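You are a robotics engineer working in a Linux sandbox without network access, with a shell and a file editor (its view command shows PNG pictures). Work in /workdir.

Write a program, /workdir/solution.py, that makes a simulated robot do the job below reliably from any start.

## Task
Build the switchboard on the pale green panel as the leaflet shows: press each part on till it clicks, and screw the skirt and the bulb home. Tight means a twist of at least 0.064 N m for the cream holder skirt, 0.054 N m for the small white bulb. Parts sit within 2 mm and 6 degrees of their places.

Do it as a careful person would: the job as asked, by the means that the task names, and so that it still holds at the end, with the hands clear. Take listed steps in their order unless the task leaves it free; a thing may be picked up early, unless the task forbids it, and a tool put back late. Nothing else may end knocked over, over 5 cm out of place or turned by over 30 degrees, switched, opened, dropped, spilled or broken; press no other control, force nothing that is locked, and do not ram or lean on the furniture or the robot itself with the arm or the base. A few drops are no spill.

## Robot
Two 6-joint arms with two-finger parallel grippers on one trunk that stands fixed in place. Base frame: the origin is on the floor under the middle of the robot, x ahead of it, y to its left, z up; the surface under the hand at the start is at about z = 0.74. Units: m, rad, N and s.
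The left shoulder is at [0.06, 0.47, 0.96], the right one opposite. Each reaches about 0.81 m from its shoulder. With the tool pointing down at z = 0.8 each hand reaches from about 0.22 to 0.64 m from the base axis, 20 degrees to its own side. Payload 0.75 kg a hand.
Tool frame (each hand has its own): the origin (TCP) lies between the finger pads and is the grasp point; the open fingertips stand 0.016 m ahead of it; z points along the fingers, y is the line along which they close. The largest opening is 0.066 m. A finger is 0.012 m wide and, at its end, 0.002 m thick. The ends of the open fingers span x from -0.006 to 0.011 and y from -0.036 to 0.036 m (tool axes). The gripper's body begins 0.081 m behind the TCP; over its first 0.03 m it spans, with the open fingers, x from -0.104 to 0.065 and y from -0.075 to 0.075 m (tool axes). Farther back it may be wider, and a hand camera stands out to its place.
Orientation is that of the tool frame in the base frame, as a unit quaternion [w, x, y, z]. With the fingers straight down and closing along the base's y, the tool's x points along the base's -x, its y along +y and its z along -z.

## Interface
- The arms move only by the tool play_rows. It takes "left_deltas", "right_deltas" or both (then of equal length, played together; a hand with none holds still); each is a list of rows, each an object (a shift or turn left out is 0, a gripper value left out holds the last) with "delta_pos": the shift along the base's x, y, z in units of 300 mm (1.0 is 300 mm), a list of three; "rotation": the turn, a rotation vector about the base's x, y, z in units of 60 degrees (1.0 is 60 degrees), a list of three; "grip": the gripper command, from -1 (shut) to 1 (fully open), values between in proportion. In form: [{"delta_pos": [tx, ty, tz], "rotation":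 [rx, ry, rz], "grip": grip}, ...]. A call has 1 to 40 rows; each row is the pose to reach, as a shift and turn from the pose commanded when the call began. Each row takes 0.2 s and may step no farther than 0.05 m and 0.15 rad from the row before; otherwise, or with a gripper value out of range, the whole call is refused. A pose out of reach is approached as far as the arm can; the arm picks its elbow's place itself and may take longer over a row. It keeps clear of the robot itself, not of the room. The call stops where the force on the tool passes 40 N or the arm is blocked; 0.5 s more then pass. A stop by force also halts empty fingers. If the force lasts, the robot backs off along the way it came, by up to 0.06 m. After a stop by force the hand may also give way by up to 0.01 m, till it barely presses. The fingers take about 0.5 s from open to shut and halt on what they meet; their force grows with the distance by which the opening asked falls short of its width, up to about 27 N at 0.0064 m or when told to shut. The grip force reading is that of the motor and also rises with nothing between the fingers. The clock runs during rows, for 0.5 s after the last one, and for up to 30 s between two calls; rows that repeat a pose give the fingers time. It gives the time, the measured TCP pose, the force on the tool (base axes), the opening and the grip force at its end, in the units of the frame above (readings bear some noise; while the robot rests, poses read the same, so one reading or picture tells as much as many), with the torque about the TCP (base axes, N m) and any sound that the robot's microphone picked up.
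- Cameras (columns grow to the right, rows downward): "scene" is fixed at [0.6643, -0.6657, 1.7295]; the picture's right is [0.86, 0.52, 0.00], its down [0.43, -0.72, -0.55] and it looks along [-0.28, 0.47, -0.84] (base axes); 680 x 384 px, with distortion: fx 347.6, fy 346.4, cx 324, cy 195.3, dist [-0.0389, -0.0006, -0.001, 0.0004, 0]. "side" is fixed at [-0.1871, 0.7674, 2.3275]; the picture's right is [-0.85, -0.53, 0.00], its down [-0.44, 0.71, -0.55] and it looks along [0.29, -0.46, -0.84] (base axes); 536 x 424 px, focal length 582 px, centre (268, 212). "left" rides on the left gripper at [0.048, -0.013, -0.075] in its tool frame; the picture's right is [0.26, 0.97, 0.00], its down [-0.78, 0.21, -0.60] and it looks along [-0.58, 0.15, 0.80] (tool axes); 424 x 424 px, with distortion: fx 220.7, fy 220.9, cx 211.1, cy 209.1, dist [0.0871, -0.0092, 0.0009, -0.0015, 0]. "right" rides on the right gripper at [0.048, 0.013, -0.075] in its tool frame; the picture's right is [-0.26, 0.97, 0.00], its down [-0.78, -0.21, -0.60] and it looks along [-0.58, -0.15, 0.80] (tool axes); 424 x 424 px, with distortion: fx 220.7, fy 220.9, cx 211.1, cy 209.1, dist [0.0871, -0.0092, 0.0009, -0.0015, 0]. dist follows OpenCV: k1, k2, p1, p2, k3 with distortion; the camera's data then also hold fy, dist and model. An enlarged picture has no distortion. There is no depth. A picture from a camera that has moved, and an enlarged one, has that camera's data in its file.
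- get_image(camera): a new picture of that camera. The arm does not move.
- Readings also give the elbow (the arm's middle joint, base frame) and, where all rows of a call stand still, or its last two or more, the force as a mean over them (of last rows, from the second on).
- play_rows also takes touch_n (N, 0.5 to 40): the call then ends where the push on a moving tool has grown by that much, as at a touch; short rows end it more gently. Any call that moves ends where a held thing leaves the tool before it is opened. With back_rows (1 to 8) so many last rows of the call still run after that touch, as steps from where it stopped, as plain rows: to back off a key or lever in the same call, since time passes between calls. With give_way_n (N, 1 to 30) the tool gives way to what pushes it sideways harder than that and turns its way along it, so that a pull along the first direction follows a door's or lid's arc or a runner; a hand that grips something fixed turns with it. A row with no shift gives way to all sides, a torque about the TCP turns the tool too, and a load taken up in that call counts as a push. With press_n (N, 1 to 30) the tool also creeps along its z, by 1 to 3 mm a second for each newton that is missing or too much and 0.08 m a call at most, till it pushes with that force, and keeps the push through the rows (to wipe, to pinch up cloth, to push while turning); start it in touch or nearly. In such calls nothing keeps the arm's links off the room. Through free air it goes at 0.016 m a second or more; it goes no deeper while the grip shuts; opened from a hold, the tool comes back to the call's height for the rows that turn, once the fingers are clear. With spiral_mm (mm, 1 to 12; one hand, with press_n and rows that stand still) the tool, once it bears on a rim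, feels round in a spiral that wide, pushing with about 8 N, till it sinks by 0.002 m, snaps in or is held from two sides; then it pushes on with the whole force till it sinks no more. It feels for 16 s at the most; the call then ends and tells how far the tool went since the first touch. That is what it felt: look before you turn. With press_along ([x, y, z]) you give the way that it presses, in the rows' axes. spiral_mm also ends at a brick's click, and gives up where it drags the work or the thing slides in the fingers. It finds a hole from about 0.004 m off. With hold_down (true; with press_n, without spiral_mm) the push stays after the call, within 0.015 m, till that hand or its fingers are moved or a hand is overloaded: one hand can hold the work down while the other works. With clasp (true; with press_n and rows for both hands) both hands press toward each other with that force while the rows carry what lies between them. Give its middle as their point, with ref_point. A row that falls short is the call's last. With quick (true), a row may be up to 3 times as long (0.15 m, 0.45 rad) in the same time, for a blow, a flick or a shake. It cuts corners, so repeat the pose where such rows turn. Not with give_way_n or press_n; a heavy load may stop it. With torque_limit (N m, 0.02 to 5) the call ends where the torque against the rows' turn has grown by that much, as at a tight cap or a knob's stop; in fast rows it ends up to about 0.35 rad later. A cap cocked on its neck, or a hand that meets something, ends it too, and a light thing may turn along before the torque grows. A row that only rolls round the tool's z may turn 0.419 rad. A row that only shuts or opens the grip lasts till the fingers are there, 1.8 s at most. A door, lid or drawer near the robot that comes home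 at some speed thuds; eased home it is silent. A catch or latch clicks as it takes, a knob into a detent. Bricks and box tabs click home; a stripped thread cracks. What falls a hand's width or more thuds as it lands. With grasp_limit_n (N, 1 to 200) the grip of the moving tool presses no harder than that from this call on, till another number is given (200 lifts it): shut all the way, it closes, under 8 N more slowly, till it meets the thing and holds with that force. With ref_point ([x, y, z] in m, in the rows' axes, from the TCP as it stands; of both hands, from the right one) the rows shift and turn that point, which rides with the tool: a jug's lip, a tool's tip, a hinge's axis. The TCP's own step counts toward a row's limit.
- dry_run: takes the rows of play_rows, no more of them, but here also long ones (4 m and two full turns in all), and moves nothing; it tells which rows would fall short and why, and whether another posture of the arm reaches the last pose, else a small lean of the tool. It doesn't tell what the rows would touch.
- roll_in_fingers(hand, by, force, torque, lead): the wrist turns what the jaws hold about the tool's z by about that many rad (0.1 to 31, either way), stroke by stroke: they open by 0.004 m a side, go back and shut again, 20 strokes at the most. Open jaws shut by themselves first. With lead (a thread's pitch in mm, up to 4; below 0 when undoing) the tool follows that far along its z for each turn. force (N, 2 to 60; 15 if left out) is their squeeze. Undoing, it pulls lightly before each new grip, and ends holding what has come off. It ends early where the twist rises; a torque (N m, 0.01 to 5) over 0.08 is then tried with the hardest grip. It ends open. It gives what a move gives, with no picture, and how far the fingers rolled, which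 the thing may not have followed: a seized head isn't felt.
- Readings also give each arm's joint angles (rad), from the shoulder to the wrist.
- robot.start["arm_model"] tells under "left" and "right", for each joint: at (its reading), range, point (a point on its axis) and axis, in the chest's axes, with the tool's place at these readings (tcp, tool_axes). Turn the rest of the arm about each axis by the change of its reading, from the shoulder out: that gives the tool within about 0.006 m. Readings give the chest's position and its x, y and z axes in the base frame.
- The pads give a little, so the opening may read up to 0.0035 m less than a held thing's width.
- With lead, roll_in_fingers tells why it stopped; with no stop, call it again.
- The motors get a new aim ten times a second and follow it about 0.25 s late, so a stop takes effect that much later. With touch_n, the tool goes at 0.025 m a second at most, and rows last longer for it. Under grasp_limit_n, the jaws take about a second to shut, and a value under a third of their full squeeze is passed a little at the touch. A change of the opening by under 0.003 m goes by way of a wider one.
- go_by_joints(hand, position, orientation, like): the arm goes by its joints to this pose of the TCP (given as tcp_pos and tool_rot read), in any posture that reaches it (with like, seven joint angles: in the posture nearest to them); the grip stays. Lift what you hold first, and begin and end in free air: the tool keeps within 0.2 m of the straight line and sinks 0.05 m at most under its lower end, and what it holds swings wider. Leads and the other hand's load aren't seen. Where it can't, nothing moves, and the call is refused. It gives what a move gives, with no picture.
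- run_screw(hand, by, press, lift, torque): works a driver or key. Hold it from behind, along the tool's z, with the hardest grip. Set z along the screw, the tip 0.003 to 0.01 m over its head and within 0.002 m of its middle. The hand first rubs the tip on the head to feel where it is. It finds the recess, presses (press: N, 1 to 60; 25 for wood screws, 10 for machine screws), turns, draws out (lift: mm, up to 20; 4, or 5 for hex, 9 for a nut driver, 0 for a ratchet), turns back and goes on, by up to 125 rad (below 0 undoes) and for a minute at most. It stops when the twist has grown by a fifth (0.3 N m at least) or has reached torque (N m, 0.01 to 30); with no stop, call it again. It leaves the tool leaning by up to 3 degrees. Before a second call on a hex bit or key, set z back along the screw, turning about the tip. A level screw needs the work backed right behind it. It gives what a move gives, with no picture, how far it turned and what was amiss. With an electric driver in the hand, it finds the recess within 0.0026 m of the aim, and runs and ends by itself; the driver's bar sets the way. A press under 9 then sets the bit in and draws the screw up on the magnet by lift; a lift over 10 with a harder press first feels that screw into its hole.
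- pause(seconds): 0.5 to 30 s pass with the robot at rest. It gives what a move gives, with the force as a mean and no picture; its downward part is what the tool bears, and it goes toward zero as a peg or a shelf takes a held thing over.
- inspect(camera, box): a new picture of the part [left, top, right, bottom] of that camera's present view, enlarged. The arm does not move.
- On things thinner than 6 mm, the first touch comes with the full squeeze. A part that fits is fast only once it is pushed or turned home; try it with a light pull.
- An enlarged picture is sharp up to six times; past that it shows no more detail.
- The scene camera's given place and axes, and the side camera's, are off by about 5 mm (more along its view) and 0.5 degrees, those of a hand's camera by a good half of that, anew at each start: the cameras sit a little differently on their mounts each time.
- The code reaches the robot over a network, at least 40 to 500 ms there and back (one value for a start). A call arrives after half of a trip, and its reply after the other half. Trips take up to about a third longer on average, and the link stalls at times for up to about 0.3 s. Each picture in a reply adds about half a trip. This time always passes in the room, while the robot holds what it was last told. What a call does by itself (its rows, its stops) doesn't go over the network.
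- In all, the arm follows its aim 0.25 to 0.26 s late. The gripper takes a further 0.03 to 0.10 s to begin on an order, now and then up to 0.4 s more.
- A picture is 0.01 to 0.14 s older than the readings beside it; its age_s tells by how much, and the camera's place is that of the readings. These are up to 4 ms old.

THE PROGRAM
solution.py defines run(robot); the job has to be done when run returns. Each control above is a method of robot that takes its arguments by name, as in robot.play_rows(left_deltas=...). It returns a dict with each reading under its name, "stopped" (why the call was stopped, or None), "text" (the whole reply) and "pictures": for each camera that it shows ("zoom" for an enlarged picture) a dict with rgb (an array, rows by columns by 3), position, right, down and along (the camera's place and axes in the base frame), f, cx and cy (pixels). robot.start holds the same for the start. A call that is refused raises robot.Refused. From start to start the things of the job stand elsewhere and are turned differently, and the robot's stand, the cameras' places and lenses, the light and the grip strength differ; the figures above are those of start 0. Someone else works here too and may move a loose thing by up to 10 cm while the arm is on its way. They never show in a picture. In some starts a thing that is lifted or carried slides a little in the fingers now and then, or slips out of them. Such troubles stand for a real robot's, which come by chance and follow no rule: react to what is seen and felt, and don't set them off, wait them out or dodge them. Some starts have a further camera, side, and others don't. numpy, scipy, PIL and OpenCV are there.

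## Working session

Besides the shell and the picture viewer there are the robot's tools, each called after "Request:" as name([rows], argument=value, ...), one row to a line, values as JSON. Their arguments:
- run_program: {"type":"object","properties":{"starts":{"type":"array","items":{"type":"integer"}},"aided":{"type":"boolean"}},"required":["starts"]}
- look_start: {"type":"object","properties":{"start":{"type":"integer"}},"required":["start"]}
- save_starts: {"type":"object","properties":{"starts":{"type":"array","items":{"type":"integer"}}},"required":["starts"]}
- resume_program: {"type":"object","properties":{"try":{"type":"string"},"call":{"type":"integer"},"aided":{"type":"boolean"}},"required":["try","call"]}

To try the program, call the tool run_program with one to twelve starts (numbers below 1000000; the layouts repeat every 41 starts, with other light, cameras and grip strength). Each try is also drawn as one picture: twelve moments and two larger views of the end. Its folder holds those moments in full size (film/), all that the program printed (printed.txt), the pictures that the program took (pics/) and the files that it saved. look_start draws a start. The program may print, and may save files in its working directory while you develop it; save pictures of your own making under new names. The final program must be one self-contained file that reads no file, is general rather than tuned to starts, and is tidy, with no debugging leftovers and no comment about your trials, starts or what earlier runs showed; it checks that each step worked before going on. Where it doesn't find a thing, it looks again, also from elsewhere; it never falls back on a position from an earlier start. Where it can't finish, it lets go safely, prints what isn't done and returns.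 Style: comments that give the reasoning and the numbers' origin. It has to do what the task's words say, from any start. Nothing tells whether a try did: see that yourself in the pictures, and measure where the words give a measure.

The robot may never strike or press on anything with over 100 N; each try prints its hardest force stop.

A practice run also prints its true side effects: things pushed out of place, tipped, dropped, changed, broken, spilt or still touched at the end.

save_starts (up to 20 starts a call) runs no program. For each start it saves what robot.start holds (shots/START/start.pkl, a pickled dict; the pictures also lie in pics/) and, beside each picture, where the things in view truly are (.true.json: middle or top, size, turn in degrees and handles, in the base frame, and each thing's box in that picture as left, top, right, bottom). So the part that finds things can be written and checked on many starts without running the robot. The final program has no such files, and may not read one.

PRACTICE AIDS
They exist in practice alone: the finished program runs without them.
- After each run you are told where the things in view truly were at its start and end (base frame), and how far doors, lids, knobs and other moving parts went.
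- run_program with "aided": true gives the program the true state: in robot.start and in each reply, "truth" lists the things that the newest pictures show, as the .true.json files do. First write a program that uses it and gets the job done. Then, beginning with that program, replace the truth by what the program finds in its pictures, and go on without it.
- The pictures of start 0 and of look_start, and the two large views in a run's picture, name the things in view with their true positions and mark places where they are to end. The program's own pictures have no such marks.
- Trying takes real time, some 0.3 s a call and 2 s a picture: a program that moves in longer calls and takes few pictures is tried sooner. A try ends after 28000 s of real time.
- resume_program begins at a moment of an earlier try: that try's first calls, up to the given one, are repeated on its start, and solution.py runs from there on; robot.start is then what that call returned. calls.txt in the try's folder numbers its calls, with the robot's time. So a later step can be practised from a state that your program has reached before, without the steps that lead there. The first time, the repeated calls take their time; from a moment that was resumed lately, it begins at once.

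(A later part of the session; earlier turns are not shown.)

```bash
cd /workdir && cat src/g_plan.py
```

```text
# ---------------------------------------------------------------------------------------------
# Planning grasps
# ---------------------------------------------------------------------------------------------

# The middle of the patch on which the fingertips bear (tool frame).
PINCH = np.array([2.5, 0, 11]) * MM
# How much wider than the part the fingers stand to take it, and to let it go in its seat.
TAKING_GAP, LEAVING_GAP = 11 * MM, 5 * MM
# What setting a part down and taking it again costs, in the units of rate_poses.
REGRASP = 6.0
# A way to take a thing: `grasp` is the tool's pose counted from `pose`, which is one of the
# thing's look-alike poses.
Taking = collections.namedtuple("Taking", "cost arm pose grasp width opening rough")


class Grasps:
    """Ways to hold a kind of part: tool poses in its frame, with their widths and costs.

    The part's own symmetry gives the rest of them, such as those with the hand turned round.
    """

    def __init__(self, kind):
        rows = [(pose, width, cost + 3 * rank) for rank, band in enumerate(kind.bands)
                for pose, width, cost in self.on_band(kind, *band)]
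        self.poses, self.widths, self.costs = map(np.array, zip(*rows))
        keep = self.widths + TAKING_GAP <= FULL_OPENING
        for width in np.unique(self.widths):
            which = self.widths == width
            own = clearance(self.poses[which], hand_at(width + 4 * MM), kind.solids(np.eye(4)))
            keep[which] &= own > 0.8 * MM
        self.poses, self.widths, self.costs = self.poses[keep], self.widths[keep], self.costs[keep]

    @staticmethod
    def on_band(kind, half_x, half_y, low, high):
        heights = np.linspace(low + 4.5 * MM, high - 2 * MM, 3 if high - low > 10 * MM else 2)
        faces = [(0, half_y, half_x), (np.pi / 2, half_x, half_y)][:2 if len(kind.turns) == 2 else 1]
        for (azimuth, half, length), lean, z in itertools.product(faces, np.arange(-180, 180, 7.5), heights):
            rotation = spin(2, azimuth) @ spin(1, lean * DEG) @ DOWNWARD
            # A thin round part that lies is gripped above its axis, or the tips would meet the table.
            share = 0.45 if not kind.shape.rounded else 0.35 * (length < 10 * MM)
            for aside in {0, -share * length, share * length}:
                point = spin(2, azimuth) @ [aside, 0, z]
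                # A deep grip across the narrow side, over the middle, is the steadiest.
                cost = (z - heights[0]) / (12 * MM) + 2.5 * (aside != 0) + 0.8 * (half > length)
                yield frame(rotation, point - rotation @ PINCH), 2 * half, cost


def way_out(tools):
    """The direction nearest to straight up along which open fingers leave what is between them."""
    closing = tools[..., :3, 1]
    return unit(UP - closing * closing[..., 2:])


def rate_poses(arm, tools, openings, solids):
    """What working at each of the tool poses costs; infinite where the arm or hand can't be."""
    costs = np.full(len(tools), np.inf)
    # Beyond 60 degrees of lean the hand meets the table, and so it does rolled by 40 degrees.
    ids = np.flatnonzero((tools[:, 2, 2] < -0.47) & (np.abs(tools[:, 2, 1]) < 0.64))
    q = arm.joints_for(tools[ids])
    room = np.minimum(arm.room(q), arm.room(arm.joints_for(shifted(tools[ids], 0.03 * UP))) + 0.02)
    fits = (room > 0.02) & (np.abs(q[:, 3]) < 1.9)
    ids, q, room = ids[fits], q[fits], room[fits]
    # Near a straight elbow or wrist the arm is less exact and reads more friction.
    costs[ids] = (3 * (1 + tools[ids, 2, 2]) + 12 * tools[ids, 2, 1] ** 2 + 0.4 * q[:, 3] ** 2
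                  + 8 * np.maximum(0.15 - room, 0) + 6 * np.maximum(0.55 - q[:, 4], 0)
                  + 4 * np.maximum(1.0 - q[:, 2], 0))
    body = clearance(tools[ids], HAND_BODY, solids, 16 * MM)
    costs[ids] += np.where(body > 4 * MM, 3 * (1 - body / (16 * MM)) ** 2, np.inf)
    ids = ids[np.isfinite(costs[ids])]
    for opening in np.unique(openings[ids]):
        which = ids[openings[ids] == opening]
        tips = clearance(tools[which], fingers_at(opening), solids, 5 * MM)
        costs[which] += np.where(tips > 0.8 * MM, 4 * (1 - tips / (5 * MM)) ** 2, np.inf)
    return costs


def rate_places(arm, kind, places, grasps, openings, solids):
    """For each place of a part and each grasp: the least cost, and which of its turns has it."""
    costs = []
    for some in np.array_split(places, len(places) // 16 + 1):
        tools = (some[:, None] @ kind.turns)[:, :, None] @ grasps
        spread = np.broadcast_to(openings, tools.shape[:3]).ravel()
        costs.append(rate_poses(arm, tools.reshape(-1, 4, 4), spread, solids).reshape(tools.shape[:3]))
    costs = np.concatenate(costs)
    return costs.min(1), costs.argmin(1)


def levelled(thing):
    """A round part's pose, turned about its own axis so that its x is level."""
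    if not thing.kind.shape.rounded:
        return thing.pose
    return thing.pose @ frame(spin(2, np.arctan2(-thing.pose[2, 0], thing.pose[2, 1])))


def rough_grasps(thing):
    """Tool poses on the middle or on either end of a thing that the planned grasps can't get at.

    They close on any two opposite sides, up to 48 degrees askew. Also gives the widths, the
    openings and the costs.
    """
    pose, shape, rows = levelled(thing), thing.kind.shape, []
    middle, sizes = shape.spots.mean(0), shape.high - shape.low
    longest = sizes.argmax()
    skew, side, lean, rise = np.reshape(np.meshgrid(
        np.arange(-48, 49, 8) * DEG, (0, np.pi), np.arange(-60, 61, 2.5) * DEG, (0, 3 * MM)), (4, -1))
    for axis, share in itertools.product(range(3), (0.5, 0.17, 0.83)):
        if abs(pose[2, axis]) > 0.6 or share != 0.5 and (axis == longest or sizes[longest] < 30 * MM):
            continue
        point = middle.copy()
        if share != 0.5:
            point[longest] = shape.low[longest] + share * sizes[longest]
        section = np.abs(shape.edge_points - point)[:, longest] < (np.inf if axis == longest else 5 * MM)
        width, closing = np.ptp(shape.edge_points[section, axis]), pose[:3, axis]
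        across = unit(np.cross(closing, -UP))
        rotations = (spin(2, skew) @ np.c_[across, closing, np.cross(across, closing)]
                     @ spin(2, side) @ spin(1, lean))
        openings = askew_width(width, 1.1 * skew) + TAKING_GAP
        rows.append((frame(rotations, carry(pose, point[None]) + rise[:, None] * UP - rotations @ PINCH),
                     np.full(len(skew), width), np.minimum(openings, FULL_OPENING),
                     6 * np.abs(skew) + rise / (3 * MM) + 3 * (share != 0.5)
                     + np.maximum(openings - FULL_OPENING, 0) / MM))
    return map(np.concatenate, zip(*rows))


def askew_width(width, skew):
    """The opening that a part needs askew, between fingertips that are 9 mm wide."""
    return (width + 9 * MM * np.abs(np.sin(skew))) / np.cos(skew)


def squared(grasp, shape, width, opening):
    """The grasp once the fingers have turned the part toward them as far as their opening shows."""
    closing, pinch = grasp[:3, 1], carry(grasp, PINCH[None])[0]
    sides = np.array([unit(closing * [1, 1, 0]), UP]) if shape.rounded else np.eye(3)
    # Far askew, it is the width that tells which sides the fingers have met.
    sizes = (shape.high - shape.low)[[0, 2] if shape.rounded else [0, 1, 2]]
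    side = sides[(np.abs(sides @ closing) - 0.2 * (np.abs(sizes - width) > 8 * MM)).argmax()]
    side = side * np.sign(side @ closing)
    skews = np.linspace(0, angle_between(closing, side), 25)
    # The pads give by about 2 mm.
    left = skews[np.abs(askew_width(width, skews) - opening - 2 * MM).argmin()]
    rotation = turn(unit(np.cross(closing, side)) * (skews[-1] - left)) @ grasp[:3, :3]
    return frame(rotation, pinch - rotation @ PINCH)


def free_spots(arms, room, thing, rng):
    """Bare, flat places (x, y) to set the thing down on: some for both arms, some for each."""
    radius = thing.kind.shape.radius
    # This range of the panel's frame keeps 26 mm from the table's edge, and off the cables.
    local = rng.uniform((-0.146, -0.52, 0), (0.2, 0.33, 0), (5000, 3))
    spots = carry(room.panel, local)
    spots[:, 2] = room.floor(spots)
    rim = room.floor(spots[:, None] + (radius + 4 * MM) * spin(2, np.arange(8) * np.pi / 4)[:, 0])
    solids = [s for name, s in room.fixtures().items() if name not in ("table", "board")]
    solids += [s for t in room.things if t is not thing for s in t.kind.solids(t.pose)]
    free = np.min([solid.distance(spots + 6 * MM * UP) for solid in solids], 0) - radius
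    good = (np.ptp(rim, axis=1) < 1 * MM) & (free > 10 * MM) & (spots[:, 2] < room.panel[2, 3] - 5 * MM)
    spots, crowding = spots[good, :2], np.maximum(45 * MM - free[good], 0)
    # At 0.43 m from its shoulder a hand can lean to all sides; beyond 0.6 m only outward.
    astray = np.abs([np.linalg.norm(spots - arm.shoulder[:2], axis=1) - 0.43 for arm in arms])
    astray += 6 * np.maximum(astray - 0.17, 0)
    chosen, taken = [], np.zeros(len(spots))
    for awkward in [astray.max(0)] * 4 + list(astray) * 2:
        chosen.append(spots[(awkward + 3 * crowding + taken).argmin()])
        taken += np.linalg.norm(spots - chosen[-1], axis=1) < 50 * MM
    return np.array(chosen)


class Planner:
    """The cheapest way of one thing to its seat, if need be by way of places on the table.

    Setting it down and taking it again hands it to the other arm, turns it, or, with the hand
    leaning first one way and then the other, stands it up.
    """

    def __init__(self, arms, room, thing, seat, rng):
        self.arms, self.room, self.thing, self.rng = arms, room, thing, rng
        self.kind, self.grasps = thing.kind, Grasps(thing.kind)
        self.solids = {arm: room.solids(arm, thing) for arm in arms}
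        self.spots = self.places = self.to_go = ()
        # For each arm and grasp, what the rest of the way costs once the thing is held so.
        self.holding = {arm: self.rate_seat(arm, seat, self.grasps.poses, self.grasps.widths)[0]
                        + self.grasps.costs / 2 for arm in arms}

    def rate(self, arm, places, grasps, openings):
        return rate_places(arm, self.kind, places, grasps, openings, self.solids[arm])

    def rate_seat(self, arm, seat, grasps, widths):
        """At the seat a leaning hand costs extra: it is softer there, and presses less straight."""
        costs, turns = self.rate(arm, seat[None], grasps, widths + LEAVING_GAP)
        q = arm.joints_for(seat @ self.kind.turns[turns[0]] @ grasps)
        costs = costs[0] + 14 * (1 + grasps[:, 2, 2]) + 12 * (np.sin(q[:, 3]) * np.sin(q[:, 4])) ** 2
        if self.thing.name == "bulb":
            # Its globe hides its cap from a camera that looks down more steeply than 56 degrees.
            camera = carry(grasps, arm.mount[None, :3, 3])[:, 0]
            costs += 25 * np.maximum(34 * DEG - angle_between(camera, UP), 0)
        return costs, turns[0]

    def laid_out(self, rotations):
        """The thing's poses in each of the attitudes on each of the free spots."""
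        return resting(self.kind.shape, np.tile(rotations, (len(self.spots), 1, 1)),
                       np.repeat(self.spots, len(rotations), 0), self.room)

    def add_places(self):
        """Lay out the places on the table, and the cost from each of them to the seat."""
        kind, grasps, up = self.kind, self.grasps, self.thing.pose[2, 2]
        rotations = list(spin(2, np.arange(0, 360 / len(kind.turns), 15) * DEG))
        for rest in kind.rests[1:2] * int(up < 0.8) + kind.rests[-1:] * int(up < -0.9):
            rotations += list(spin(2, np.arange(0, 360, 30) * DEG) @ rest)
        self.spots = free_spots(self.arms, self.room, self.thing, self.rng)
        self.places = self.laid_out(rotations)
        there = np.hstack([self.rate(arm, self.places, grasps.poses, grasps.widths + TAKING_GAP)[0]
                           + grasps.costs / 2 for arm in self.arms])
        holding = np.hstack([self.holding[arm] for arm in self.arms])
        for _ in range(5):
            self.to_go = REGRASP + (there + holding).min(1)
            holding = np.minimum(holding, (there + self.to_go[:, None]).min(0))
        self.holding = dict(zip(self.arms, np.split(holding, len(self.arms))))

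    def taking(self):
        """The cheapest way to take the thing where it lies."""
        grasps, pose, choices = self.grasps, levelled(self.thing), []
        for arm in self.arms:
            costs, turns = self.rate(arm, pose[None], grasps.poses, grasps.widths + TAKING_GAP)
            costs = costs[0] + grasps.costs / 2 + self.holding[arm]
            k = costs.argmin()
            choices.append(Taking(costs[k], arm, pose @ self.kind.turns[turns[0, k]], grasps.poses[k],
                                  grasps.widths[k], grasps.widths[k] + TAKING_GAP, False))
        cheapest = min(choice.cost for choice in choices)
        if cheapest > REGRASP + 4 and not len(self.places):
            self.add_places()
            return self.taking()
        if cheapest > 6 * REGRASP:
            tools, widths, openings, extra = rough_grasps(self.thing)
            for arm in self.arms:
                costs = rate_poses(arm, tools, openings, self.room.solids(arm)) + extra + 6 * REGRASP
                k = costs.argmin()
                choices.append(Taking(costs[k], arm, pose, inverse(pose) @ tools[k], widths[k], openings[k], True))
        choice = min(choices, key=lambda choice: choice.cost)
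        if not np.isfinite(choice.cost):
            raise Stuck(self.thing)
        log('  plan', choice.arm.name, 'total %.1f' % choice.cost, 'ROUGH %.1f' % cheapest if choice.rough else '', 'pinch', carry(choice.grasp, PINCH[None])[0] * 1e3, 'lean %.0f in part %.0f' % (angle_between((choice.pose @ choice.grasp)[:3, 2], -UP) / DEG, angle_between(choice.grasp[:3, 2], -UP) / DEG), 'w %.0f open %.0f' % (choice.width * 1e3, choice.opening * 1e3))  #DEV
        return choice

    def placing(self, hold, seat=None, to_stay=False):
        """Where the thing goes next as it is really held, and whether that is the seat.

        A thing that is to stay there a while keeps off the strip where parts change hands.
        """
        arm, grasp, width, direct = hold.arm, hold.grasp, max(hold.width, hold.arm.width * (hold.arm.grip < 0)), np.inf
        if seat is not None:
            (direct,), turned = self.rate_seat(arm, seat, grasp[None], np.array([width]))
        if direct > REGRASP + 2 and not len(self.places):
            self.add_places()
        if len(self.places):
            # If nothing else will do, the part goes down tilted as it is. If it has slid till the
            # fingertips stand out below it, it has to drop a little.
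            places = np.r_[self.places, self.laid_out(spin(2, np.arange(0, 360, 30) * DEG) @ hold.pose[:3, :3])]
            to_go = np.r_[np.minimum(self.to_go, 60), np.full(len(places) - len(self.places), 80)]
            to_go += 70 * to_stay * (np.abs(places[:, 1, 3]) < 0.25)
            drops = np.repeat([0, 3, 6, 10], len(places))
            places = shifted(np.tile(places, (4, 1, 1)), drops[:, None] * MM * UP)
            costs, turns = self.rate(arm, places, grasp[None], np.array([min(width + TAKING_GAP, FULL_OPENING)]))
            costs = costs[:, 0] + np.tile(to_go, 4) + 2 * drops
            k = costs.argmin()
            log('  place: direct %.1f via %.1f (%.1f) drop %d' % (direct, costs[k], to_go[k % len(to_go)], drops[k]), places[k, :3, 3], 'up %.1f' % places[k, 2, 2])  #DEV
            if costs[k] < direct:
                return places[k] @ self.kind.turns[turns[k, 0]], False
        if not np.isfinite(direct):
            raise Trouble(f"no place for the {self.thing.name} as it is held")
        return seat @ self.kind.turns[turned[0]], True


def find_way(arm, goal, points, solids):
    """Joint angles, a row apart, that take the points (tool frame) clear of the solids to the goal.

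    The lowest way wins, so that a part that slips has not far to fall. If none leaves 15 mm,
    or as much as its two ends do, the widest is taken.
    """
    start, best = arm.q, (-np.inf, None)
    ends = clearance(arm.pose_at(np.array([start, goal])), points, solids).min()
    need = min(15 * MM, ends - 0.15 * abs(ends) - 0.5 * MM)
    heights = (0, 0.025, 0.05, 0.09, 0.14, 0.22)
    for first, last, fold in sorted(itertools.product(heights, heights, (0, 0.35, 0.7)),
                                    key=lambda way: way[0] + way[1] + 0.3 * way[2]):
        corners = np.array([start, arm.raised(start, first), arm.raised(goal, last), goal])
        # Folding the elbow draws the hand in, away from the leaflet.
        middle = corners[1:3].mean(0) + fold * np.array([0, -0.6, 1, 0, -0.4, 0])
        corners = np.insert(corners, 2, np.clip(middle, JOINT_LOW, JOINT_HIGH) if fold else middle, 0)
        fine = np.vstack([np.linspace(a, b, int(np.abs(b - a).max() / 0.035) + 2)
                          for a, b in zip(corners, corners[1:])])
        least = clearance(arm.pose_at(fine[::4]), points, solids, 0.02).min()
        if least > best[0]:
            least = clearance(arm.pose_at(fine), points, solids, 0.02).min()
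            best = max(best, (least, corners), key=lambda entry: entry[0])
        if best[0] >= need:
            break
    least, corners = best
    if least < min(need, 3 * MM):
        raise Trouble("no free way for the hand")
    return [q for a, b in zip(corners, corners[1:]) if (a != b).any() for q in arm.joint_line(a, b)] or [goal]
```

```bash
cd /workdir && cat src/h_work.py src/l_job.py
```

```text
# ---------------------------------------------------------------------------------------------
# Getting about and looking
# ---------------------------------------------------------------------------------------------

# The leaflet's steps. Each has its part and seat, and in mm: how high the part sits above the
# panel, over what depth it slides in, and how far above home its catch or thread begins to bear.
Step = collections.namedtuple("Step", "part seat height depth bearing")
STEPS = [Step(part, seat, *np.array(lengths) * MM) for part, seat, *lengths in (
    ("breaker", "breaker", 0, 4, 2.5), ("white base", "white base", 0, 4, 2.5),
    ("brown base", "brown base", 0, 4, 2.5), ("white carrier", "white base", 8, 11, 9),
    ("brown carrier", "brown base", 8, 11, 9), ("switch", "switch 1", 0, 4, 2.5),
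    ("switch", "switch 2", 0, 4, 2.5), ("switch", "switch 3", 0, 4, 2.5),
    ("bush", "bush 1", 0, 4, 2.5), ("bush", "bush 2", 0, 4, 2.5),
    ("regulator", "regulator", 0, 4, 2.5), ("lamp body", "lamp body", 0, 4, 2.5),
    ("knob", "regulator", 24, 10, 5.5), ("lens", "lamp body", 17, 8, 4),
    ("holder", "holder", 0, 4, 2.5), ("outlet base", "outlet base", 0, 4, 2.5),
    ("skirt", "holder", 16, 22, 5.5), ("cover", "outlet base", 13, 7, 4.5),
    ("bulb", "holder", 19, 19, 10.5))]


def square(middle, half_x, half_y):
    return middle + np.array([(a * half_x, b * half_y, 0) for a in (-1, 1) for b in (-1, 1)])


class Eyes:
    """Moves the hands through free air and keeps the picture of the room up to date."""

    def __init__(self, robot):
        self.robot, self.arms = robot, [Arm(robot, name) for name in ("right", "left")]
        self.kinds, self.rng = part_kinds(), np.random.default_rng(0)
        # The steps still to do, and for a seat how many catches there could not be made to click.
        self.steps, self.doubts, self.active = list(STEPS), {}, None
        # The panel stands about here; this only tells the first look where to go.
        self.room = Room(frame(position=(0.41, 0.08, PANEL_Z)))

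    @property
    def wanted(self):
        return [step.part for step in self.steps]

    # ----- getting about

    def parked(self, arm):
        return arm.joints_for(frame(spin(2, 0.3 * arm.side) @ DOWNWARD, (0.3, 0.55 * arm.side, 1.0)))

    def travel(self, arm, goal, opening=None, hold=None, rest=1):
        """Take the arm, and what it holds, to joint angles, with the other arm parked."""
        if self.active not in (arm, None):
            self.travel(self.active, self.parked(self.active), rest=0)
        self.active = arm
        arm.regain_aim()
        points = hand_at(max(arm.width, opening or 0))
        if hold:
            points = np.vstack([points, hold.spots[::2]])
        solids = self.room.solids(arm, hold and hold.thing)
        arm.follow(find_way(arm, goal, points, solids), rest, opening)

    def nearest_arm(self, point):
        """The arm whose shoulder is nearer, with 8 cm allowed for the one that is at work."""
        return min(self.arms, key=lambda arm: np.linalg.norm(arm.shoulder - point) - 0.08 * (arm is self.active))

    def view_of(self, arm, target, half, distances, sight=-UP):
        """Look at a square round the target, as nearly along the line of sight as the room allows."""
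        q, tools, sights = aimed_poses(arm, target, distances, self.rng, 4000, 70 * DEG)
        order = np.argsort(angle_between(sights, sight) + 0.12 * np.abs(q - arm.q).sum(1))[:200]
        order = order[clearance(tools[order], hand_at(FULL_OPENING), self.room.solids(arm)) > 25 * MM]
        if not len(order):
            return None
        self.travel(arm, q[order[0]], FULL_OPENING)
        return arm.look(target + half * np.r_[np.eye(3), -np.eye(3)], 1.0)

    # ----- calibrating

    def find_panel(self):
        for y in (0, -0.12, 0.12, -0.06, 0.06, -0.2, 0.2):
            target = np.array([0.44, y, PANEL_Z])
            view = self.view_of(self.nearest_arm(target), target, 0.19, (0.3, 0.36))
            match = view and match_dots(view)
            if match:
                return frame(position=(view.on_level(match[1], PANEL_Z) - DOTS[match[0]]).mean(0))
        raise Trouble("the panel is not to be seen")

    def sight_panel(self, arm, count=12):
        """Look at the panel's dots from postures that differ as much as they can."""
        middle = carry(self.room.panel, DOTS).mean(0)
        q, tools, _ = aimed_poses(arm, middle, (0.21, 0.36), self.rng, 6000)
        # The arm is not calibrated yet and may be 3 cm from where it is thought to be.
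        q = q[clearance(tools, HAND_BODY, self.room.solids(arm), 0.04) > 0.035]
        q = q[clearance(arm.pose_at(q), fingers_at(FULL_OPENING), self.room.solids(arm), 0.04) > 0.035]
        chosen = [0]
        while len(chosen) < count:
            apart = np.linalg.norm((q[:, None] - q[chosen]) * [3, 3, 2, 1.5, 1.5, 0.5], axis=2)
            chosen.append(apart.min(1).argmax())
        for posture in sorted(q[chosen], key=lambda posture: posture[5] * -np.sign(arm.q[5])):
            self.travel(arm, posture, rest=2)
            view = arm.look(square(middle, 0.085, 0.125), 1.0)
            match = match_dots(view)
            if match:
                yield (arm, view, *match)

    def calibrate(self):
        for arm in self.arms:
            arm.jump(self.parked(arm))
        self.room = Room(self.find_panel())
        sightings = []
        for arm in sorted(self.arms, key=lambda arm: arm is not self.active):
            own = list(self.sight_panel(arm))
            if len(own) < 8:
                own += self.sight_panel(arm)
            if len(own) < 6:
                raise Trouble(f"the {arm.name} hand sees too little of the panel")
            sightings += own
        panel, misfit = calibrate(sightings)
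        log('cal', len(sightings), panel[:3, 3], turn_vector(panel[:3, :3]) / DEG, misfit * 1e3)  #DEV
        if misfit > 1.5 * MM:
            raise Trouble("the arms could not be calibrated")
        self.room = Room(panel)

    # ----- finding parts

    def update(self, views, near=None, within=np.inf):
        """Replace the loose things near a point by those that the views show there."""
        room = self.room
        room.things = [t for t in room.things
                       if t.seated or near is not None and np.linalg.norm((t.middle - near)[:2]) > within]
        kinds = {name: self.kinds[name] for name in dict.fromkeys(self.wanted)}
        found = find_things(views, room, kinds, self.rng, near, within + 25 * MM)
        room.things += found
        show_found(self, views, found)  #DEV
        return found

    def survey(self):
        """Look over the whole table on a lattice that differs each time, and then into its gaps."""
        lattice = [(x, y, 0) for k, y in enumerate(np.arange(-0.58, 0.4, 0.16))
                   for x in (-0.09, 0.07, 0.23)[::(-1) ** k]]
        targets = carry(self.room.panel, lattice + self.rng.uniform(-0.02, 0.02, 3) * [1, 1, 0])
        spots = carry(self.room.panel, [(x, y, -0.005) for y in np.arange(-0.62, 0.42, 0.03)
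                                        for x in np.arange(-0.14, 0.23 + 0.08 * (abs(y + 0.1) > 0.25), 0.03)])
        spots = spots[self.room.fixtures()["panel"].distance(spots) > 0]
        targets[:, 2], views = BOARD_Z, []
        for arm in sorted(self.arms, key=lambda arm: arm is not self.active):
            own = targets[targets[:, 1] * arm.side > 0][::-arm.side]
            views += filter(None, [self.view_of(arm, target, 0.14, (0.28, 0.33)) for target in own])
            for spot in spots[spots[:, 1] * arm.side > 0][::arm.side]:
                if not any(view.shows(square(spot, 12 * MM, 12 * MM)) for view in views):
                    views += filter(None, [self.view_of(arm, spot, 0.14, (0.28, 0.33))])
        leaflet = find_leaflet(views, self.room.panel)
        if leaflet is not None:
            self.room.leaflet, self.room.leaflet_doubt = leaflet, np.zeros(3)
        self.update(views)
        self.room.unseen = []

    def look_round(self, point, half, distances, within):
        """Look at a place from above and from aside, and take over what lies there."""
        arm = self.nearest_arm(point)
        aslant = spin(2, self.rng.choice([-1, 1]) * 60 * DEG) @ unit((point - arm.shoulder) * [1, 1, 0])
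        views = [self.view_of(arm, point, half, distances, sight) for sight in (-UP, 0.7 * aslant - UP)]
        views = [view for view in views if view]
        return self.update(views, point, within) if views else []

    def search_near(self, point):
        """A part that is moved, or that falls, stays within about 12 cm of where it was."""
        self.look_round(np.r_[point[:2], BOARD_Z], 0.16, (0.27, 0.33), 0.14)

    def examine(self, thing):
        """Look closely at a thing that has been seen from afar; search near by if it has gone."""
        radius = thing.kind.shape.radius
        found = self.look_round(thing.middle, radius + 25 * MM, (0.14, 0.2), 12 * MM + radius / 2)
        for other in found:
            other.examined = np.linalg.norm(other.middle - thing.middle) < 25 * MM
        self.room.things = [t for t in self.room.things if not (t.examined and t.quality < 0.33)]
        if not any(other.examined for other in found) and thing.quality > 0.3:
            self.search_near(thing.middle)

    def locate(self, name, seat):
        """A loose part of this name, freshly examined."""
        family = next(colours for _, colours in FAMILIES if self.kinds[name].colour in colours)
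        for thing in self.room.loose():
            thing.examined = False
        for _ in range(3):
            for _ in range(8):
                loose = self.room.loose()
                named = [t for t in loose if t.name == name]
                if any(t.examined for t in named):
                    return next(t for t in named if t.examined)
                # Failing the name, it may have been taken for another part of its colour.
                named = named or [t for t in loose if t.kind.colour in family and not t.examined and (
                    t.quality < 0.45 or [u.name for u in loose].count(t.name) > self.wanted.count(t.name))]
                if not named:
                    break
                self.examine(min(named, key=lambda t: np.linalg.norm(t.middle - seat[:3, 3]) - t.quality))
            self.survey()
        raise Trouble(f"the {name} is not to be found")
# ---------------------------------------------------------------------------------------------
# The job
# ---------------------------------------------------------------------------------------------

class Job(Screwing):
    """Works through the leaflet's steps, and picks itself up after trouble."""

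    # The part of the present step, once it is in its seat.
    part = None

    @property
    def setbacks(self):
        """What a further try may get past; an odd picture can make a fit fail with a ValueError."""
        return Trouble, self.robot.Refused, ValueError

    def seat_pose(self, step):
        return self.room.panel @ frame(position=np.r_[np.array(SEATS[step.seat]) * MM, step.height])

    def persist(self, action):
        """Repeat an action till it tells that it is done, recovering from what goes wrong.

        It gives up after 24 goes, or when the same thing has gone wrong six times.
        """
        trouble, troubles = None, collections.Counter()
        for _ in range(24):
            try:
                if isinstance(trouble, Stuck):
                    self.make_room(trouble.thing)
                elif trouble:
                    self.recover(isinstance(trouble, Missing) and trouble.thing is self.part
                                 and troubles[str(trouble)] > 1)
                trouble = None
                if action():
                    return
            except self.setbacks as error:
                log('  TROUBLE', type(error).__name__, error, where())  #DEV
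                trouble = error
                troubles[str(error)] += 1
                if troubles[str(error)] >= 6:
                    break
        raise Trouble(trouble or "it does not come to an end")

    def recover(self, part_lost=False):
        """Get clear, and find out how things stand: in the hand, or else under it."""
        arm, hold = self.active, self.hold
        if hold and hold.filled and not hold.thing.seated:
            self.part = None
            hold.failures += 1
            self.lift_clear(hold)
            if hold.failures <= PATIENCE:
                self.see_held(hold)
            return
        point = carry(arm.pose, PINCH[None])[0]
        if point[2] < PANEL_Z + 0.09:
            arm.relax()
            self.let_go(arm)
        self.hold = None
        if part_lost and self.part and not self.part.clicked:
            self.part.seated = False
        gone = [thing for thing in (hold and hold.thing, self.part) if thing and not thing.seated]
        self.room.things = [thing for thing in self.room.things if thing not in gone]
        if self.part in gone:
            self.part = None
        self.find_panel_again()
        self.search_near(point)

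    def pick_up(self, thing):
        step = next(step for step in self.steps if step.part == thing.name)
        self.planner = Planner(self.arms, self.room, thing, self.seat_pose(step), self.rng)
        self.take(thing, self.planner.taking())

    def clear_spot(self, point):
        """Move the part that lies at a point to a place where it is easy to take."""
        def things_there():
            return [t for t in self.room.loose() if np.linalg.norm(t.middle - point) < 25 * MM]

        if not self.hold and things_there():
            self.examine(things_there()[0])
        if not self.hold and things_there():
            self.pick_up(things_there()[0])
        if self.hold:
            self.set_down(self.hold, self.planner.placing(self.hold, to_stay=True)[0])
        return not things_there()

    def make_room(self, thing):
        """Move one of a part's neighbours away: a leaning hand needs about 15 cm of free table."""
        near = [t.middle for t in self.room.loose() if 0 < np.linalg.norm(t.middle - thing.middle) < 0.15]
        if near:
            self.clear_spot(near[self.rng.integers(len(near))])

    def is_hemmed_in(self, thing):
        """Whether the parts that are seated before this one will leave no good grasp on it."""
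        last = max(k for k, step in enumerate(STEPS) if step.part == thing.name)
        built, grasps = copy.copy(self.room), Grasps(thing.kind)
        built.things = [Thing(step.part, self.kinds[step.part], self.seat_pose(step)) for step in STEPS[:last]]
        return all(rate_places(arm, thing.kind, levelled(thing)[None], grasps.poses, grasps.widths + TAKING_GAP,
                               built.solids(arm))[0].min() > 9 for arm in self.arms)

    def fetch(self, step):
        """One grasp's worth of the part's way; tells whether it is now in its seat."""
        if not self.hold:
            self.pick_up(self.locate(step.part, self.seat_pose(step)))
        hold = self.hold
        fit_to_seat = hold.thing.name == step.part and hold.failures < PATIENCE
        goal, is_seat = self.planner.placing(hold, self.seat_pose(step) if fit_to_seat else None)
        if not is_seat:
            self.set_down(hold, goal)
            return False
        try:
            (self.set_on if step.part in PITCHES else self.press_on)(hold, goal, step)
        finally:
            if hold.thing.seated:
                self.part = hold.thing
                self.part.pose = shifted(self.seat_pose(step), step.bearing * (step.part in PITCHES) * UP)
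        self.let_go(hold.arm)
        return True

    def mend(self, step):
        """Press on parts, the likeliest first, till every catch holds again.

        A catch takes only when its own part is pushed, not by way of what sits on that part. Of
        a stack, the lower part has the longer lever against it and is the likelier to be loose.
        """
        def distance(thing):
            return np.round(np.linalg.norm((thing.pose - self.part.pose)[:2, 3]), 2)

        self.due += self.doubts.pop(step.seat, 0)
        fast = sorted((thing for thing in self.room.things if thing.clicked),
                      key=lambda thing: (distance(thing), thing.pose[2, 3]))
        stack = [thing for thing in fast if distance(thing) == 0]
        # A finger may have brushed a neighbour. With other doubts open, its click would prove nothing.
        neighbours = [thing for thing in fast if 0 < distance(thing) < 0.075 and not self.doubts]
        # Pressing may loosen the other part of the stack, so that can take a few rounds.
        for thing in 3 * stack + neighbours + 2 * stack:
            if self.loose_catches > 0:
                log('  MEND', self.loose_catches, thing.name)  #DEV
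                most = 21 if "carrier" in thing.name else 15
                (self.press_again if self.room.is_covered(thing) else self.push_home)(thing, most)
        if self.loose_catches > 0:
            log('  UNBALANCED', self.loose_catches)  #DEV
            self.doubts[step.seat] = self.loose_catches
        self.due -= self.loose_catches

    def secure(self, step):
        """Make the part in its seat fast, and any that this loosens; tells whether it is."""
        part = self.part
        if step.part in PITCHES and not part.tight:
            self.mend(step)
            self.screw_home(part, self.seat_pose(step))
        for press in (self.push_home, self.press_again):
            if not part.clicked and not part.tight:
                press(part, 21)
        self.mend(step)
        self.see_seated(self.active, part, part.pose)  #DEV
        return part.clicked or part.tight

    def do_step(self, step):
        self.part = None
        self.due += step.part not in PITCHES
        self.persist(lambda: (self.part or self.fetch(step)) and self.secure(step))
        self.part.pose = self.seat_pose(step)
        self.steps.remove(step)

    def prepare(self):
        """Calibrate the arms on the panel, find the parts, and fetch out those behind the panel."""
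        for tries_left in (2, 1, 0):
            try:
                self.calibrate()
                break
            except self.setbacks:
                log('  TROUBLE in calibration', where())  #DEV
                if not tries_left:
                    raise
        self.persist(lambda: self.survey() or True)
        for point in sorted((t.middle for t in self.room.loose() if self.is_hemmed_in(t)), key=tuple):
            log('EARLY', point * 1e3)  #DEV
            # What can't be moved now gets another chance when its turn comes.
            with contextlib.suppress(Trouble):
                self.persist(lambda: self.clear_spot(point))

    def stand_clear(self):
        """Put down what is still in the fingers, and park the hand."""
        arm = self.active
        for _ in range(3):
            try:
                if self.hold and self.hold.filled and not self.hold.thing.seated:
                    self.hold.failures += PATIENCE
                    self.lift_clear(self.hold)
                    self.set_down(self.hold, self.planner.placing(self.hold)[0])
                if arm and arm.pose[2, 3] < PANEL_Z + 0.1:
                    self.let_go(arm)
                if arm:
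                    self.travel(arm, self.parked(arm))
                return
            except self.setbacks as error:
                print(f"In getting clear: {error}.")


def run(robot):
    job = Job(robot)
    try:
        job.prepare()
        # The leaflet's order is binding, so the work ends at a step that can't be done.
        for step in STEPS:
            job.do_step(step)
    except job.setbacks as error:
        print(f"Stopped: {error}.")
    job.stand_clear()
    for step in job.steps:
        print(f"Not done: {step.part} at the seat of the {step.seat}.")
    for seat in job.doubts:
        print(f"Not sure: a catch at or near the {seat} may not be holding.")
    if not job.steps and not job.doubts:
        print("The switchboard is built: every catch has clicked, and the skirt and the bulb are tight.")
```

```bash
cd /workdir && cat src/j_hands.py src/k_screw.py
```

```text
# ---------------------------------------------------------------------------------------------
# Handling the parts
# ---------------------------------------------------------------------------------------------

# The grip force that lifts any limit on it.
HARDEST = 200
# A close-fitting cap that clicks while it is gripped is jerked into line, and that levers the
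# part beneath it out of its catch. So these are let go once they are on, and then pressed.
CAPS = ("knob", "lens", "cover")
# After so many failures with one grasp, a part is put down and looked at afresh.
PATIENCE = 3


class Hands(Sight):
    """Takes parts, sets them down and presses them on."""

    hold = None
    # How many catches should be holding by now.
    due = 0

    @property
    def loose_catches(self):
        return self.due - sum(arm.snaps - arm.pops for arm in self.arms)

    def hover_over(self, arm, tool, way, least, points, solids):
        """The lowest pose along a way from the tool's that leaves room to arrive from aside."""
        poses = shifted(tool, (least + np.array([0, 12, 25, 40, 55, 70]) * MM)[:, None] * way)
        room = clearance(poses, points, solids, 12 * MM) - (arm.room(arm.joints_for(poses)) < 0)
        return poses[room.argmax()]

    def come_over(self, arm, tool, opening):
        hover = self.hover_over(arm, tool, way_out(tool), 30 * MM, hand_at(opening), self.room.solids(arm))
        self.travel(arm, arm.joints_for(hover), opening)

    def come_down(self, arm, tool):
        arm.move(shifted(tool, 18 * MM * way_out(tool)), 0.008)
        arm.move(shifted(tool, 3 * MM * way_out(tool)), 0.006)
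        left = arm.settle(tool, PINCH, 1 * MM)
        log('  at', (arm.pose - tool)[:3, 3] * 1e3, arm.force)  #DEV
        if left > 4 * MM:
            raise Trouble("the fingers have met something")

    def let_go(self, arm):
        """Open the fingers as wide as the neighbours allow, and rise clear."""
        if arm.grip == -1:
            solids = self.room.solids(arm, self.hold and self.hold.thing)
            openings = np.minimum(arm.width + np.array([13, 11, 9, 7]) * MM, FULL_OPENING)
            room = [clearance(arm.pose, fingers_at(opening), solids, 2 * MM)[0] for opening in openings]
            arm.open_to(openings[np.argmax(np.round(room, 4))], grasp_limit_n=HARDEST)
        self.hold = None
        arm.move(self.hover_over(arm, arm.pose, way_out(arm.pose), 30 * MM, hand_at(arm.width),
                                 self.room.solids(arm)), 0.008)

    def take(self, thing, taking):
        arm = taking.arm
        self.come_over(arm, taking.pose @ taking.grasp, taking.opening)
        thing.pose = self.see_lying(arm, thing, taking.pose)
        self.come_down(arm, thing.pose @ taking.grasp)
        arm.open_to(0)
        grasp = squared(inverse(thing.pose) @ arm.pose, thing.kind.shape, taking.width, arm.width)
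        self.hold = hold = Hold(arm, thing, grasp, taking.width)
        log('  shut %.1f' % (arm.width * 1e3))  #DEV
        # A rough grasp may jam askew. That is good enough to move the part, but not to seat it.
        hold.failures = PATIENCE * taking.rough
        if hold.firm or taking.rough and hold.filled:
            arm.move(shifted(arm.pose, 25 * MM * UP), 0.01)
        else:
            arm.open_to(taking.opening)
        if not hold.filled:
            raise Trouble(f"the {thing.name} is not in the fingers")
        self.see_held(hold)

    def lift_clear(self, hold):
        """Rise straight up first: a part that is still in a seat would drag the board along."""
        arm = hold.arm
        if hold.pose[2, 3] < PANEL_Z + 60 * MM:
            arm.move(self.hover_over(arm, arm.pose, UP, 12 * MM, hold.spots,
                                     self.room.solids(arm, hold.thing)), 0.006)

    def bring(self, hold, goal, height):
        """Carry the thing to at least this height over its goal."""
        arm = hold.arm
        hover = self.hover_over(arm, goal @ hold.grasp, UP, height, np.vstack([hand_at(arm.width), hold.spots]),
                                self.room.solids(arm, hold.thing))
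        self.travel(arm, arm.joints_for(hover), hold=hold)
        if not hold.filled:
            raise Trouble(f"the {hold.thing.name} has left the fingers")

    def check_grasp(self, hold, goal, planned):
        """A part that has slid on the way may need the hand where it can't be."""
        distance, angle = gap(hold.grasp, planned)
        if distance > 2.5 * MM or angle > 4 * DEG:
            cost = rate_poses(hold.arm, (goal @ hold.grasp)[None], np.array([hold.width + LEAVING_GAP]),
                              self.room.solids(hold.arm, hold.thing))
            if not np.isfinite(cost[0]):
                raise Trouble(f"the {hold.thing.name} has slid in the fingers")

    def set_down(self, hold, place):
        arm, planned = hold.arm, hold.grasp
        self.bring(hold, place, 20 * MM)
        # A part that can't be made out in the fingers is put down as it was last seen.
        if hold.failures <= PATIENCE:
            self.see_held(hold)
            self.check_grasp(hold, place, planned)
        tool = place @ hold.grasp
        arm.move(shifted(tool, 6 * MM * UP), 0.008)
        # Aiming 1.5 mm too low makes sure of the touch, at a force of about a newton.
        arm.move(shifted(tool, -1.5 * MM * UP), 0.003, free=False)
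        log('  down', (arm.pose - tool)[:3, 3] * 1e3, arm.force)  #DEV
        hold.thing.pose = place
        self.let_go(arm)

    def line_up(self, hold, seat, depth):
        """Bring the thing to 3 mm above the seat's mouth; gives the seat as it is seen there."""
        arm, planned = hold.arm, hold.grasp
        self.bring(hold, seat, depth + 18 * MM)
        seen = self.see_both(hold, seat)
        for height in (9 * MM, 6 * MM, 6 * MM):
            self.check_grasp(hold, seat, planned)
            before = seen @ hold.grasp
            arm.move(shifted(before, (depth + height) * UP), 0.006)
            state(arm, hold.grasp, seen, 'near')  #DEV
            seen = self.see_both(hold, seat)
            if gap(before, seen @ hold.grasp)[0] < 1.5 * MM:
                break
        # Half of what was seen is put down to the arm's errors, half to the board having slid.
        self.room.move_panel(seen @ inverse(seat), seat[:3, 3], 0.5)
        if hold.failures:
            # The same pictures would lead to the same miss, so a further try goes a little aside.
            seen = shifted(seen, spin(2, self.rng.uniform(0, 2 * np.pi)) @ [0.8 * MM, 0, 0])
        for height in (5.5 * MM, 3 * MM):
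            if hold.height(seen) > depth + height + 1 * MM:
                arm.steer(shifted(seen @ hold.grasp, (depth + height) * UP), hold.foot)
                state(arm, hold.grasp, seen, 'step')  #DEV
        arm.settle(shifted(seen @ hold.grasp, (depth + 3 * MM) * UP), hold.foot)
        state(arm, hold.grasp, seen, 'mouth')  #DEV
        return seen

    def slide_in(self, hold, seat, height):
        """Lower the thing to a height over its seat; tells whether it got there."""
        arm, snaps, misses = hold.arm, hold.arm.snaps, 0
        while hold.height(seat) > height and arm.snaps == snaps:
            if misses > 2:
                return hold.height(seat) < height + 1 * MM
            # A thing that hangs is pressed by a newton more each time.
            before = hold.height(seat)
            down = max(before - 3 * MM, height - 1.2 * MM) - misses * 2 * MM
            arm.steer(shifted(seat @ hold.grasp, down * UP), hold.foot, free=False)
            state(arm, hold.grasp, seat, 'in%d' % misses)  #DEV
            misses += hold.height(seat) > before - 0.7 * MM
        return True

    def press(self, arm, most):
        """Push straight down, harder and harder up to `most` newtons, till something clicks."""
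        give, lag, start, snaps = arm.give(arm.q), arm.lag_after(SINKING), arm.pose, arm.snaps
        for force in range(3, most + 1, 3):
            sunk = -arm.astray(start, PINCH)[2]
            # No catch, with the play of the joints, takes more than 16 mm; a part that tips jams.
            if self.loose_catches <= 0 or arm.snaps > snaps or sunk > 16 * MM or gap(start, arm.pose)[1] > 5 * DEG:
                break
            # The aim follows the hand down but not aside, which keeps the part upright.
            if arm.play([arm.joints_for(shifted(start, -sunk * UP)) - arm.offsets - lag + force * give]):
                break
            log('     F%d' % force, arm.astray(start, PINCH) * 1e3, turn_vector(arm.pose[:3, :3] @ start[:3, :3].T) / DEG, arm.force)  #DEV
            if np.linalg.norm(arm.force) > 37:
                break
        arm.relax(3)

    def press_on(self, hold, seat, step):
        """Slide the part into its seat and, unless it is a cap, press till it clicks."""
        arm, thing, seat = hold.arm, hold.thing, self.line_up(hold, seat, step.depth)
        snaps = arm.snaps
        try:
            is_in = self.slide_in(hold, seat, step.bearing + 1 * MM * (thing.name in CAPS))
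            if thing.name not in CAPS and arm.snaps == snaps:
                # A few newtons take a part down the rim's chamfer, if that is what it hangs on.
                self.press(arm, 18 if is_in else 9)
            state(arm, hold.grasp, seat, 'relaxed')  #DEV
            # A part that is in but has not clicked lines itself up once it is let go.
            thing.seated = is_in or hold.height(seat) < step.bearing
        finally:
            # Once it has clicked it must not be lifted again: the panel would come with it.
            thing.clicked = arm.snaps > snaps
            thing.seated |= thing.clicked
        if not thing.seated:
            raise Trouble(f"the {thing.name} does not go into its seat")

    def push_home(self, thing, most):
        """Press on the top of a part in its seat with the fingertips, all but shut."""
        leans, azimuths = np.mgrid[-52.5:53:7.5, 0:360:15].reshape(2, -1) * DEG
        rotations = spin(2, azimuths) @ spin(1, leans) @ DOWNWARD
        # The tips' end runs from x = -2 to 7 mm; under a leaning hand its lower corner bears.
        tips = ([2.5, 0, 16] - np.sign(leans)[:, None] * [4.5, 0, 0]) * MM
        touches = frame(rotations, thing.kind.blocks[:, 3].max() * UP - (rotations @ tips[..., None])[..., 0])
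        choices = []
        for arm in self.arms:
            tools = thing.pose @ touches
            costs = rate_poses(arm, tools, np.full(len(tools), 1 * MM), self.room.solids(arm, thing))
            costs += 0.7 * np.abs(arm.joints_for(tools) - arm.q).sum(1) + 3 * (arm is not self.active)
            choices.append((costs.min(), arm, costs.argmin()))
        cost, arm, k = min(choices, key=lambda choice: choice[0])
        if not np.isfinite(cost):
            return self.press_again(thing, most)
        # Shut fingers would hide a small part from the camera.
        self.come_over(arm, thing.pose @ touches[k], 35 * MM)
        seat, astray = self.see_seated(arm, thing, thing.pose)
        tool, snaps = shifted(seat @ touches[k], max(astray[2, 3], 0) * UP), arm.snaps
        arm.open_to(1 * MM)
        arm.move(shifted(tool, 9 * MM * UP), 0.008)
        arm.settle(shifted(tool, 4 * MM * UP), tips[k])
        arm.steer(shifted(tool, -0.5 * MM * UP), tips[k], free=False)
        log('    tips', arm.astray(tool, tips[k]) * 1e3, arm.force)  #DEV
        if arm.snaps == snaps:
            self.press(arm, most)
        thing.clicked |= arm.snaps > snaps
        if thing.name in CAPS:
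            # Tips that part to both sides leave without dragging at the cap.
            arm.open_to(2 * thing.kind.blocks[0, 0] + 9 * MM)
        self.let_go(arm)

    def press_again(self, thing, most):
        """Take hold of a part in its seat, gently so as not to jolt it, and press it home.

        A part that has never clicked and won't now stays in the fingers, to be lifted out.
        """
        grasps, choices = Grasps(thing.kind), []
        # The fingertips keep 5 mm above the rim, or they would come to bear on that instead.
        tips = carry(thing.pose @ grasps.poses, FINGER)[..., 2].min(1) - self.room.panel[2, 3]
        grasps.poses = shifted(grasps.poses, np.maximum(9.5 * MM - tips, 0)[:, None] * UP)
        openings = grasps.widths + LEAVING_GAP + 2 * MM
        for arm in self.arms:
            costs, turns = rate_places(arm, thing.kind, thing.pose[None], grasps.poses, openings,
                                       self.room.solids(arm, thing))
            k = (costs[0] + grasps.costs).argmin()
            choices.append((costs[0, k] + grasps.costs[k] + (arm is not self.active), arm, k,
                            thing.kind.turns[turns[0, k]] @ grasps.poses[k]))
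        cost, arm, k, grasp = min(choices, key=lambda choice: choice[0])
        if not np.isfinite(cost):
            log('  no grasp on', thing.name)  #DEV
            return
        self.come_over(arm, thing.pose @ grasp, openings[k])
        seat, astray = self.see_seated(arm, thing, thing.pose)
        self.come_down(arm, shifted(seat @ grasp, max(astray[2, 3], 0) * UP))
        snaps = arm.snaps
        arm.grip_gently(HARDEST)
        self.hold = Hold(arm, thing, grasp, grasps.widths[k])
        if not self.hold.firm:
            raise Missing(thing)
        self.press(arm, most)
        thing.clicked |= arm.snaps > snaps
        if not thing.clicked:
            thing.seated, self.hold.failures = False, PATIENCE
            raise Trouble(f"the {thing.name} does not click")
        self.let_go(arm)
# ---------------------------------------------------------------------------------------------
# Screwing
# ---------------------------------------------------------------------------------------------

PITCHES = {"skirt": 2.5 * MM, "bulb": 3.6 * MM}
# The robot's stop on torque leaves out the joints' friction, so this is well over the 0.064 and
# 0.054 N m that are asked.
TIGHT = 0.09
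# How hard the hand pushes down and grips (N) in a stroke. The stop comes late, so with the first
# pair the fingers slip at about 0.15 N m, before the holder's catch gives at 0.2. But 3 N from
# aside on the bulb undo that catch too. Then the holder turns along, unless it is pressed on the
# panel hard enough for friction to hold it, which is what the other pairs are for.
EFFORTS = ((4, 10), (9, 20), (14, 27))
# Strokes are planned in notches, and made in rows that turn slowly.
NOTCH, ROW_TURN = 15 * DEG, 5 * DEG


class Screwing(Hands):
    """Turns a part about its own axis, so the hand may lean as far as its reach needs."""

    def set_on(self, hold, seat, step):
        """Lower the part onto the start of its thread."""
        seat = self.line_up(hold, seat, step.depth)
        # The thread jerks a part into line as it takes it. In a firm grip that would lever the
        # holder out of its catch, so the part is let go just above it.
        if not self.slide_in(hold, seat, step.bearing + 3 * MM):
            raise Trouble(f"the {hold.thing.name} does not go down onto its thread")
        hold.thing.seated = True

    def plan_strokes(self, thing, seat):
        """The arm, the grasp at which a stroke begins, its width, and the stroke's angle."""
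        grasps, best = Grasps(thing.kind), (np.inf,)
        # With the tool's axis through the part's, an upright hand turns by its last joint alone.
        held = thing.kind.turns[::-1, None] @ grasps.poses @ frame(position=PINCH * [1, 0, 0])
        openings = np.tile(grasps.widths + TAKING_GAP, len(held))
        for arm in self.arms:
            costs = rate_poses(arm, (seat @ held).reshape(-1, 4, 4), openings, self.room.solids(arm, thing))
            costs = worst = costs.reshape(held.shape[:2]) + grasps.costs
            q = arm.joints_for(seat @ held)
            # From one notch to the next no joint may have to swing round.
            costs = np.where(np.abs(q - np.roll(q, 1, 0)).max(-1) < 3 * NOTCH, costs, np.inf)
            for notches in range(1, 9):
                worst = np.maximum(worst, np.roll(costs, -notches, 0))
                first, k = np.unravel_index(worst.argmin(), worst.shape)
                best = min(best, (worst[first, k] + 30 / notches, arm, held[first, k], grasps.widths[k],
                                  notches * NOTCH), key=lambda choice: choice[0])
        if not np.isfinite(best[0]):
            raise Trouble(f"no hand can turn the {thing.name}")
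        log('  strokes', best[1].name, 'cost %.1f lean %.0f angle %.0f' % (best[0], angle_between(best[2][:3, 2], -UP) / DEG, best[4] / DEG))  #DEV
        return best[1:]

    def stroke(self, hold, seat, height, angle, push, grip):
        """Grip the part and turn it clockwise.

        Gives the angle by which the hand turned, and whether it met the twist of a tight part.
        """
        arm, angles = hold.arm, np.linspace(0, angle, int(round(angle / ROW_TURN)) + 1)
        poses = seat @ frame(spin(2, -angles)) @ hold.grasp
        left = arm.settle(shifted(poses[0], height * UP), PINCH, 1 * MM)
        arm.grip_gently(grip)
        if left > 5 * MM or arm.width > hold.width + 2.5 * MM:
            raise Trouble(f"the fingers have missed their place on the {hold.thing.name}")
        if not hold.firm:
            raise Missing(hold.thing)
        # The hand follows the thread and keeps pushing, so that it never pulls at the holder.
        heights = hold.height(seat) - PITCHES[hold.thing.name] * angles / (2 * np.pi)
        path = arm.joints_for(shifted(poses, heights[:, None] * UP))[1:]
        aims = [aim + push * arm.give(q) for q, aim in zip(path, arm.aims_for(path, SINKING)[0])]
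        start, t0 = arm.pose, arm.torque[2]  #DEV
        stopped = arm.play(aims, torque_limit=TIGHT)
        turned = angles[np.argmin([gap(arm.pose, pose)[1] for pose in poses])]
        log('   stroke h %.1f turned %.0f dz %.1f tw %.2f>%.2f w %.1f sq %.1f' % (height * 1e3, turned / DEG, (arm.pose - start)[2, 3] * 1e3, t0, arm.torque[2], arm.width * 1e3, arm.squeeze), arm.force, 'push', push, 'loose', self.loose_catches, 'STOP' if stopped else '')  #DEV
        if not stopped:
            arm.relax(2)
        elif "torque" not in stopped:
            raise Trouble(stopped)
        arm.open_to(hold.width + TAKING_GAP, grasp_limit_n=HARDEST)
        arm.regain_aim()
        return turned, bool(stopped)

    def screw_home(self, thing, home):
        """Turn till the part is down and tight."""
        arm, grasp, width, angle = self.plan_strokes(thing, home)
        hold, stops, effort, idle = Hold(arm, thing, grasp, width), 0, 0, 0.0
        self.come_over(arm, thing.pose @ grasp, width + TAKING_GAP)
        seat, astray = self.see_seated(arm, thing, home)
        self.come_down(arm, shifted(seat @ grasp, astray[2, 3] * UP))
        lowest = astray[2, 3]
        # Five turns leave room for finding the start of the longer thread, which has three.
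        for _ in range(int(10 * np.pi / angle) + 4):
            turned, stopped = self.stroke(hold, seat, astray[2, 3], angle, *EFFORTS[effort])
            height = max(astray[2, 3] - PITCHES[thing.name] * turned / (2 * np.pi), 0)
            back = np.linspace(turned, 0, int(2 * turned / NOTCH) + 2)
            arm.follow(arm.joints_for(shifted(seat @ frame(spin(2, -back)) @ grasp, height * UP)))
            thing.pose = shifted(home, height * UP)
            seat, astray = self.see_seated(arm, thing, home)
            down = astray[2, 3] < 2.5 * MM
            # A hitch in the thread may stop one stroke. The part is tight when another one
            # reaches the twist as well, before the hand has turned by much more than the pads give.
            stops += stopped and down
            if stopped and stops >= (2 if turned < 35 * DEG else 3):
                thing.tight = True
                return self.let_go(arm)
            idle = 0.0 if astray[2, 3] < lowest - 0.5 * MM else idle + turned
            lowest = lowest if idle else astray[2, 3]
            # If the part turns without sinking, the fingers slip or the holder turns along.
            if idle > (85 if down else 300) * DEG:
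                effort, idle = min(effort + 1, len(EFFORTS) - 1), 0.0
        raise Trouble(f"the {thing.name} does not come home")
```

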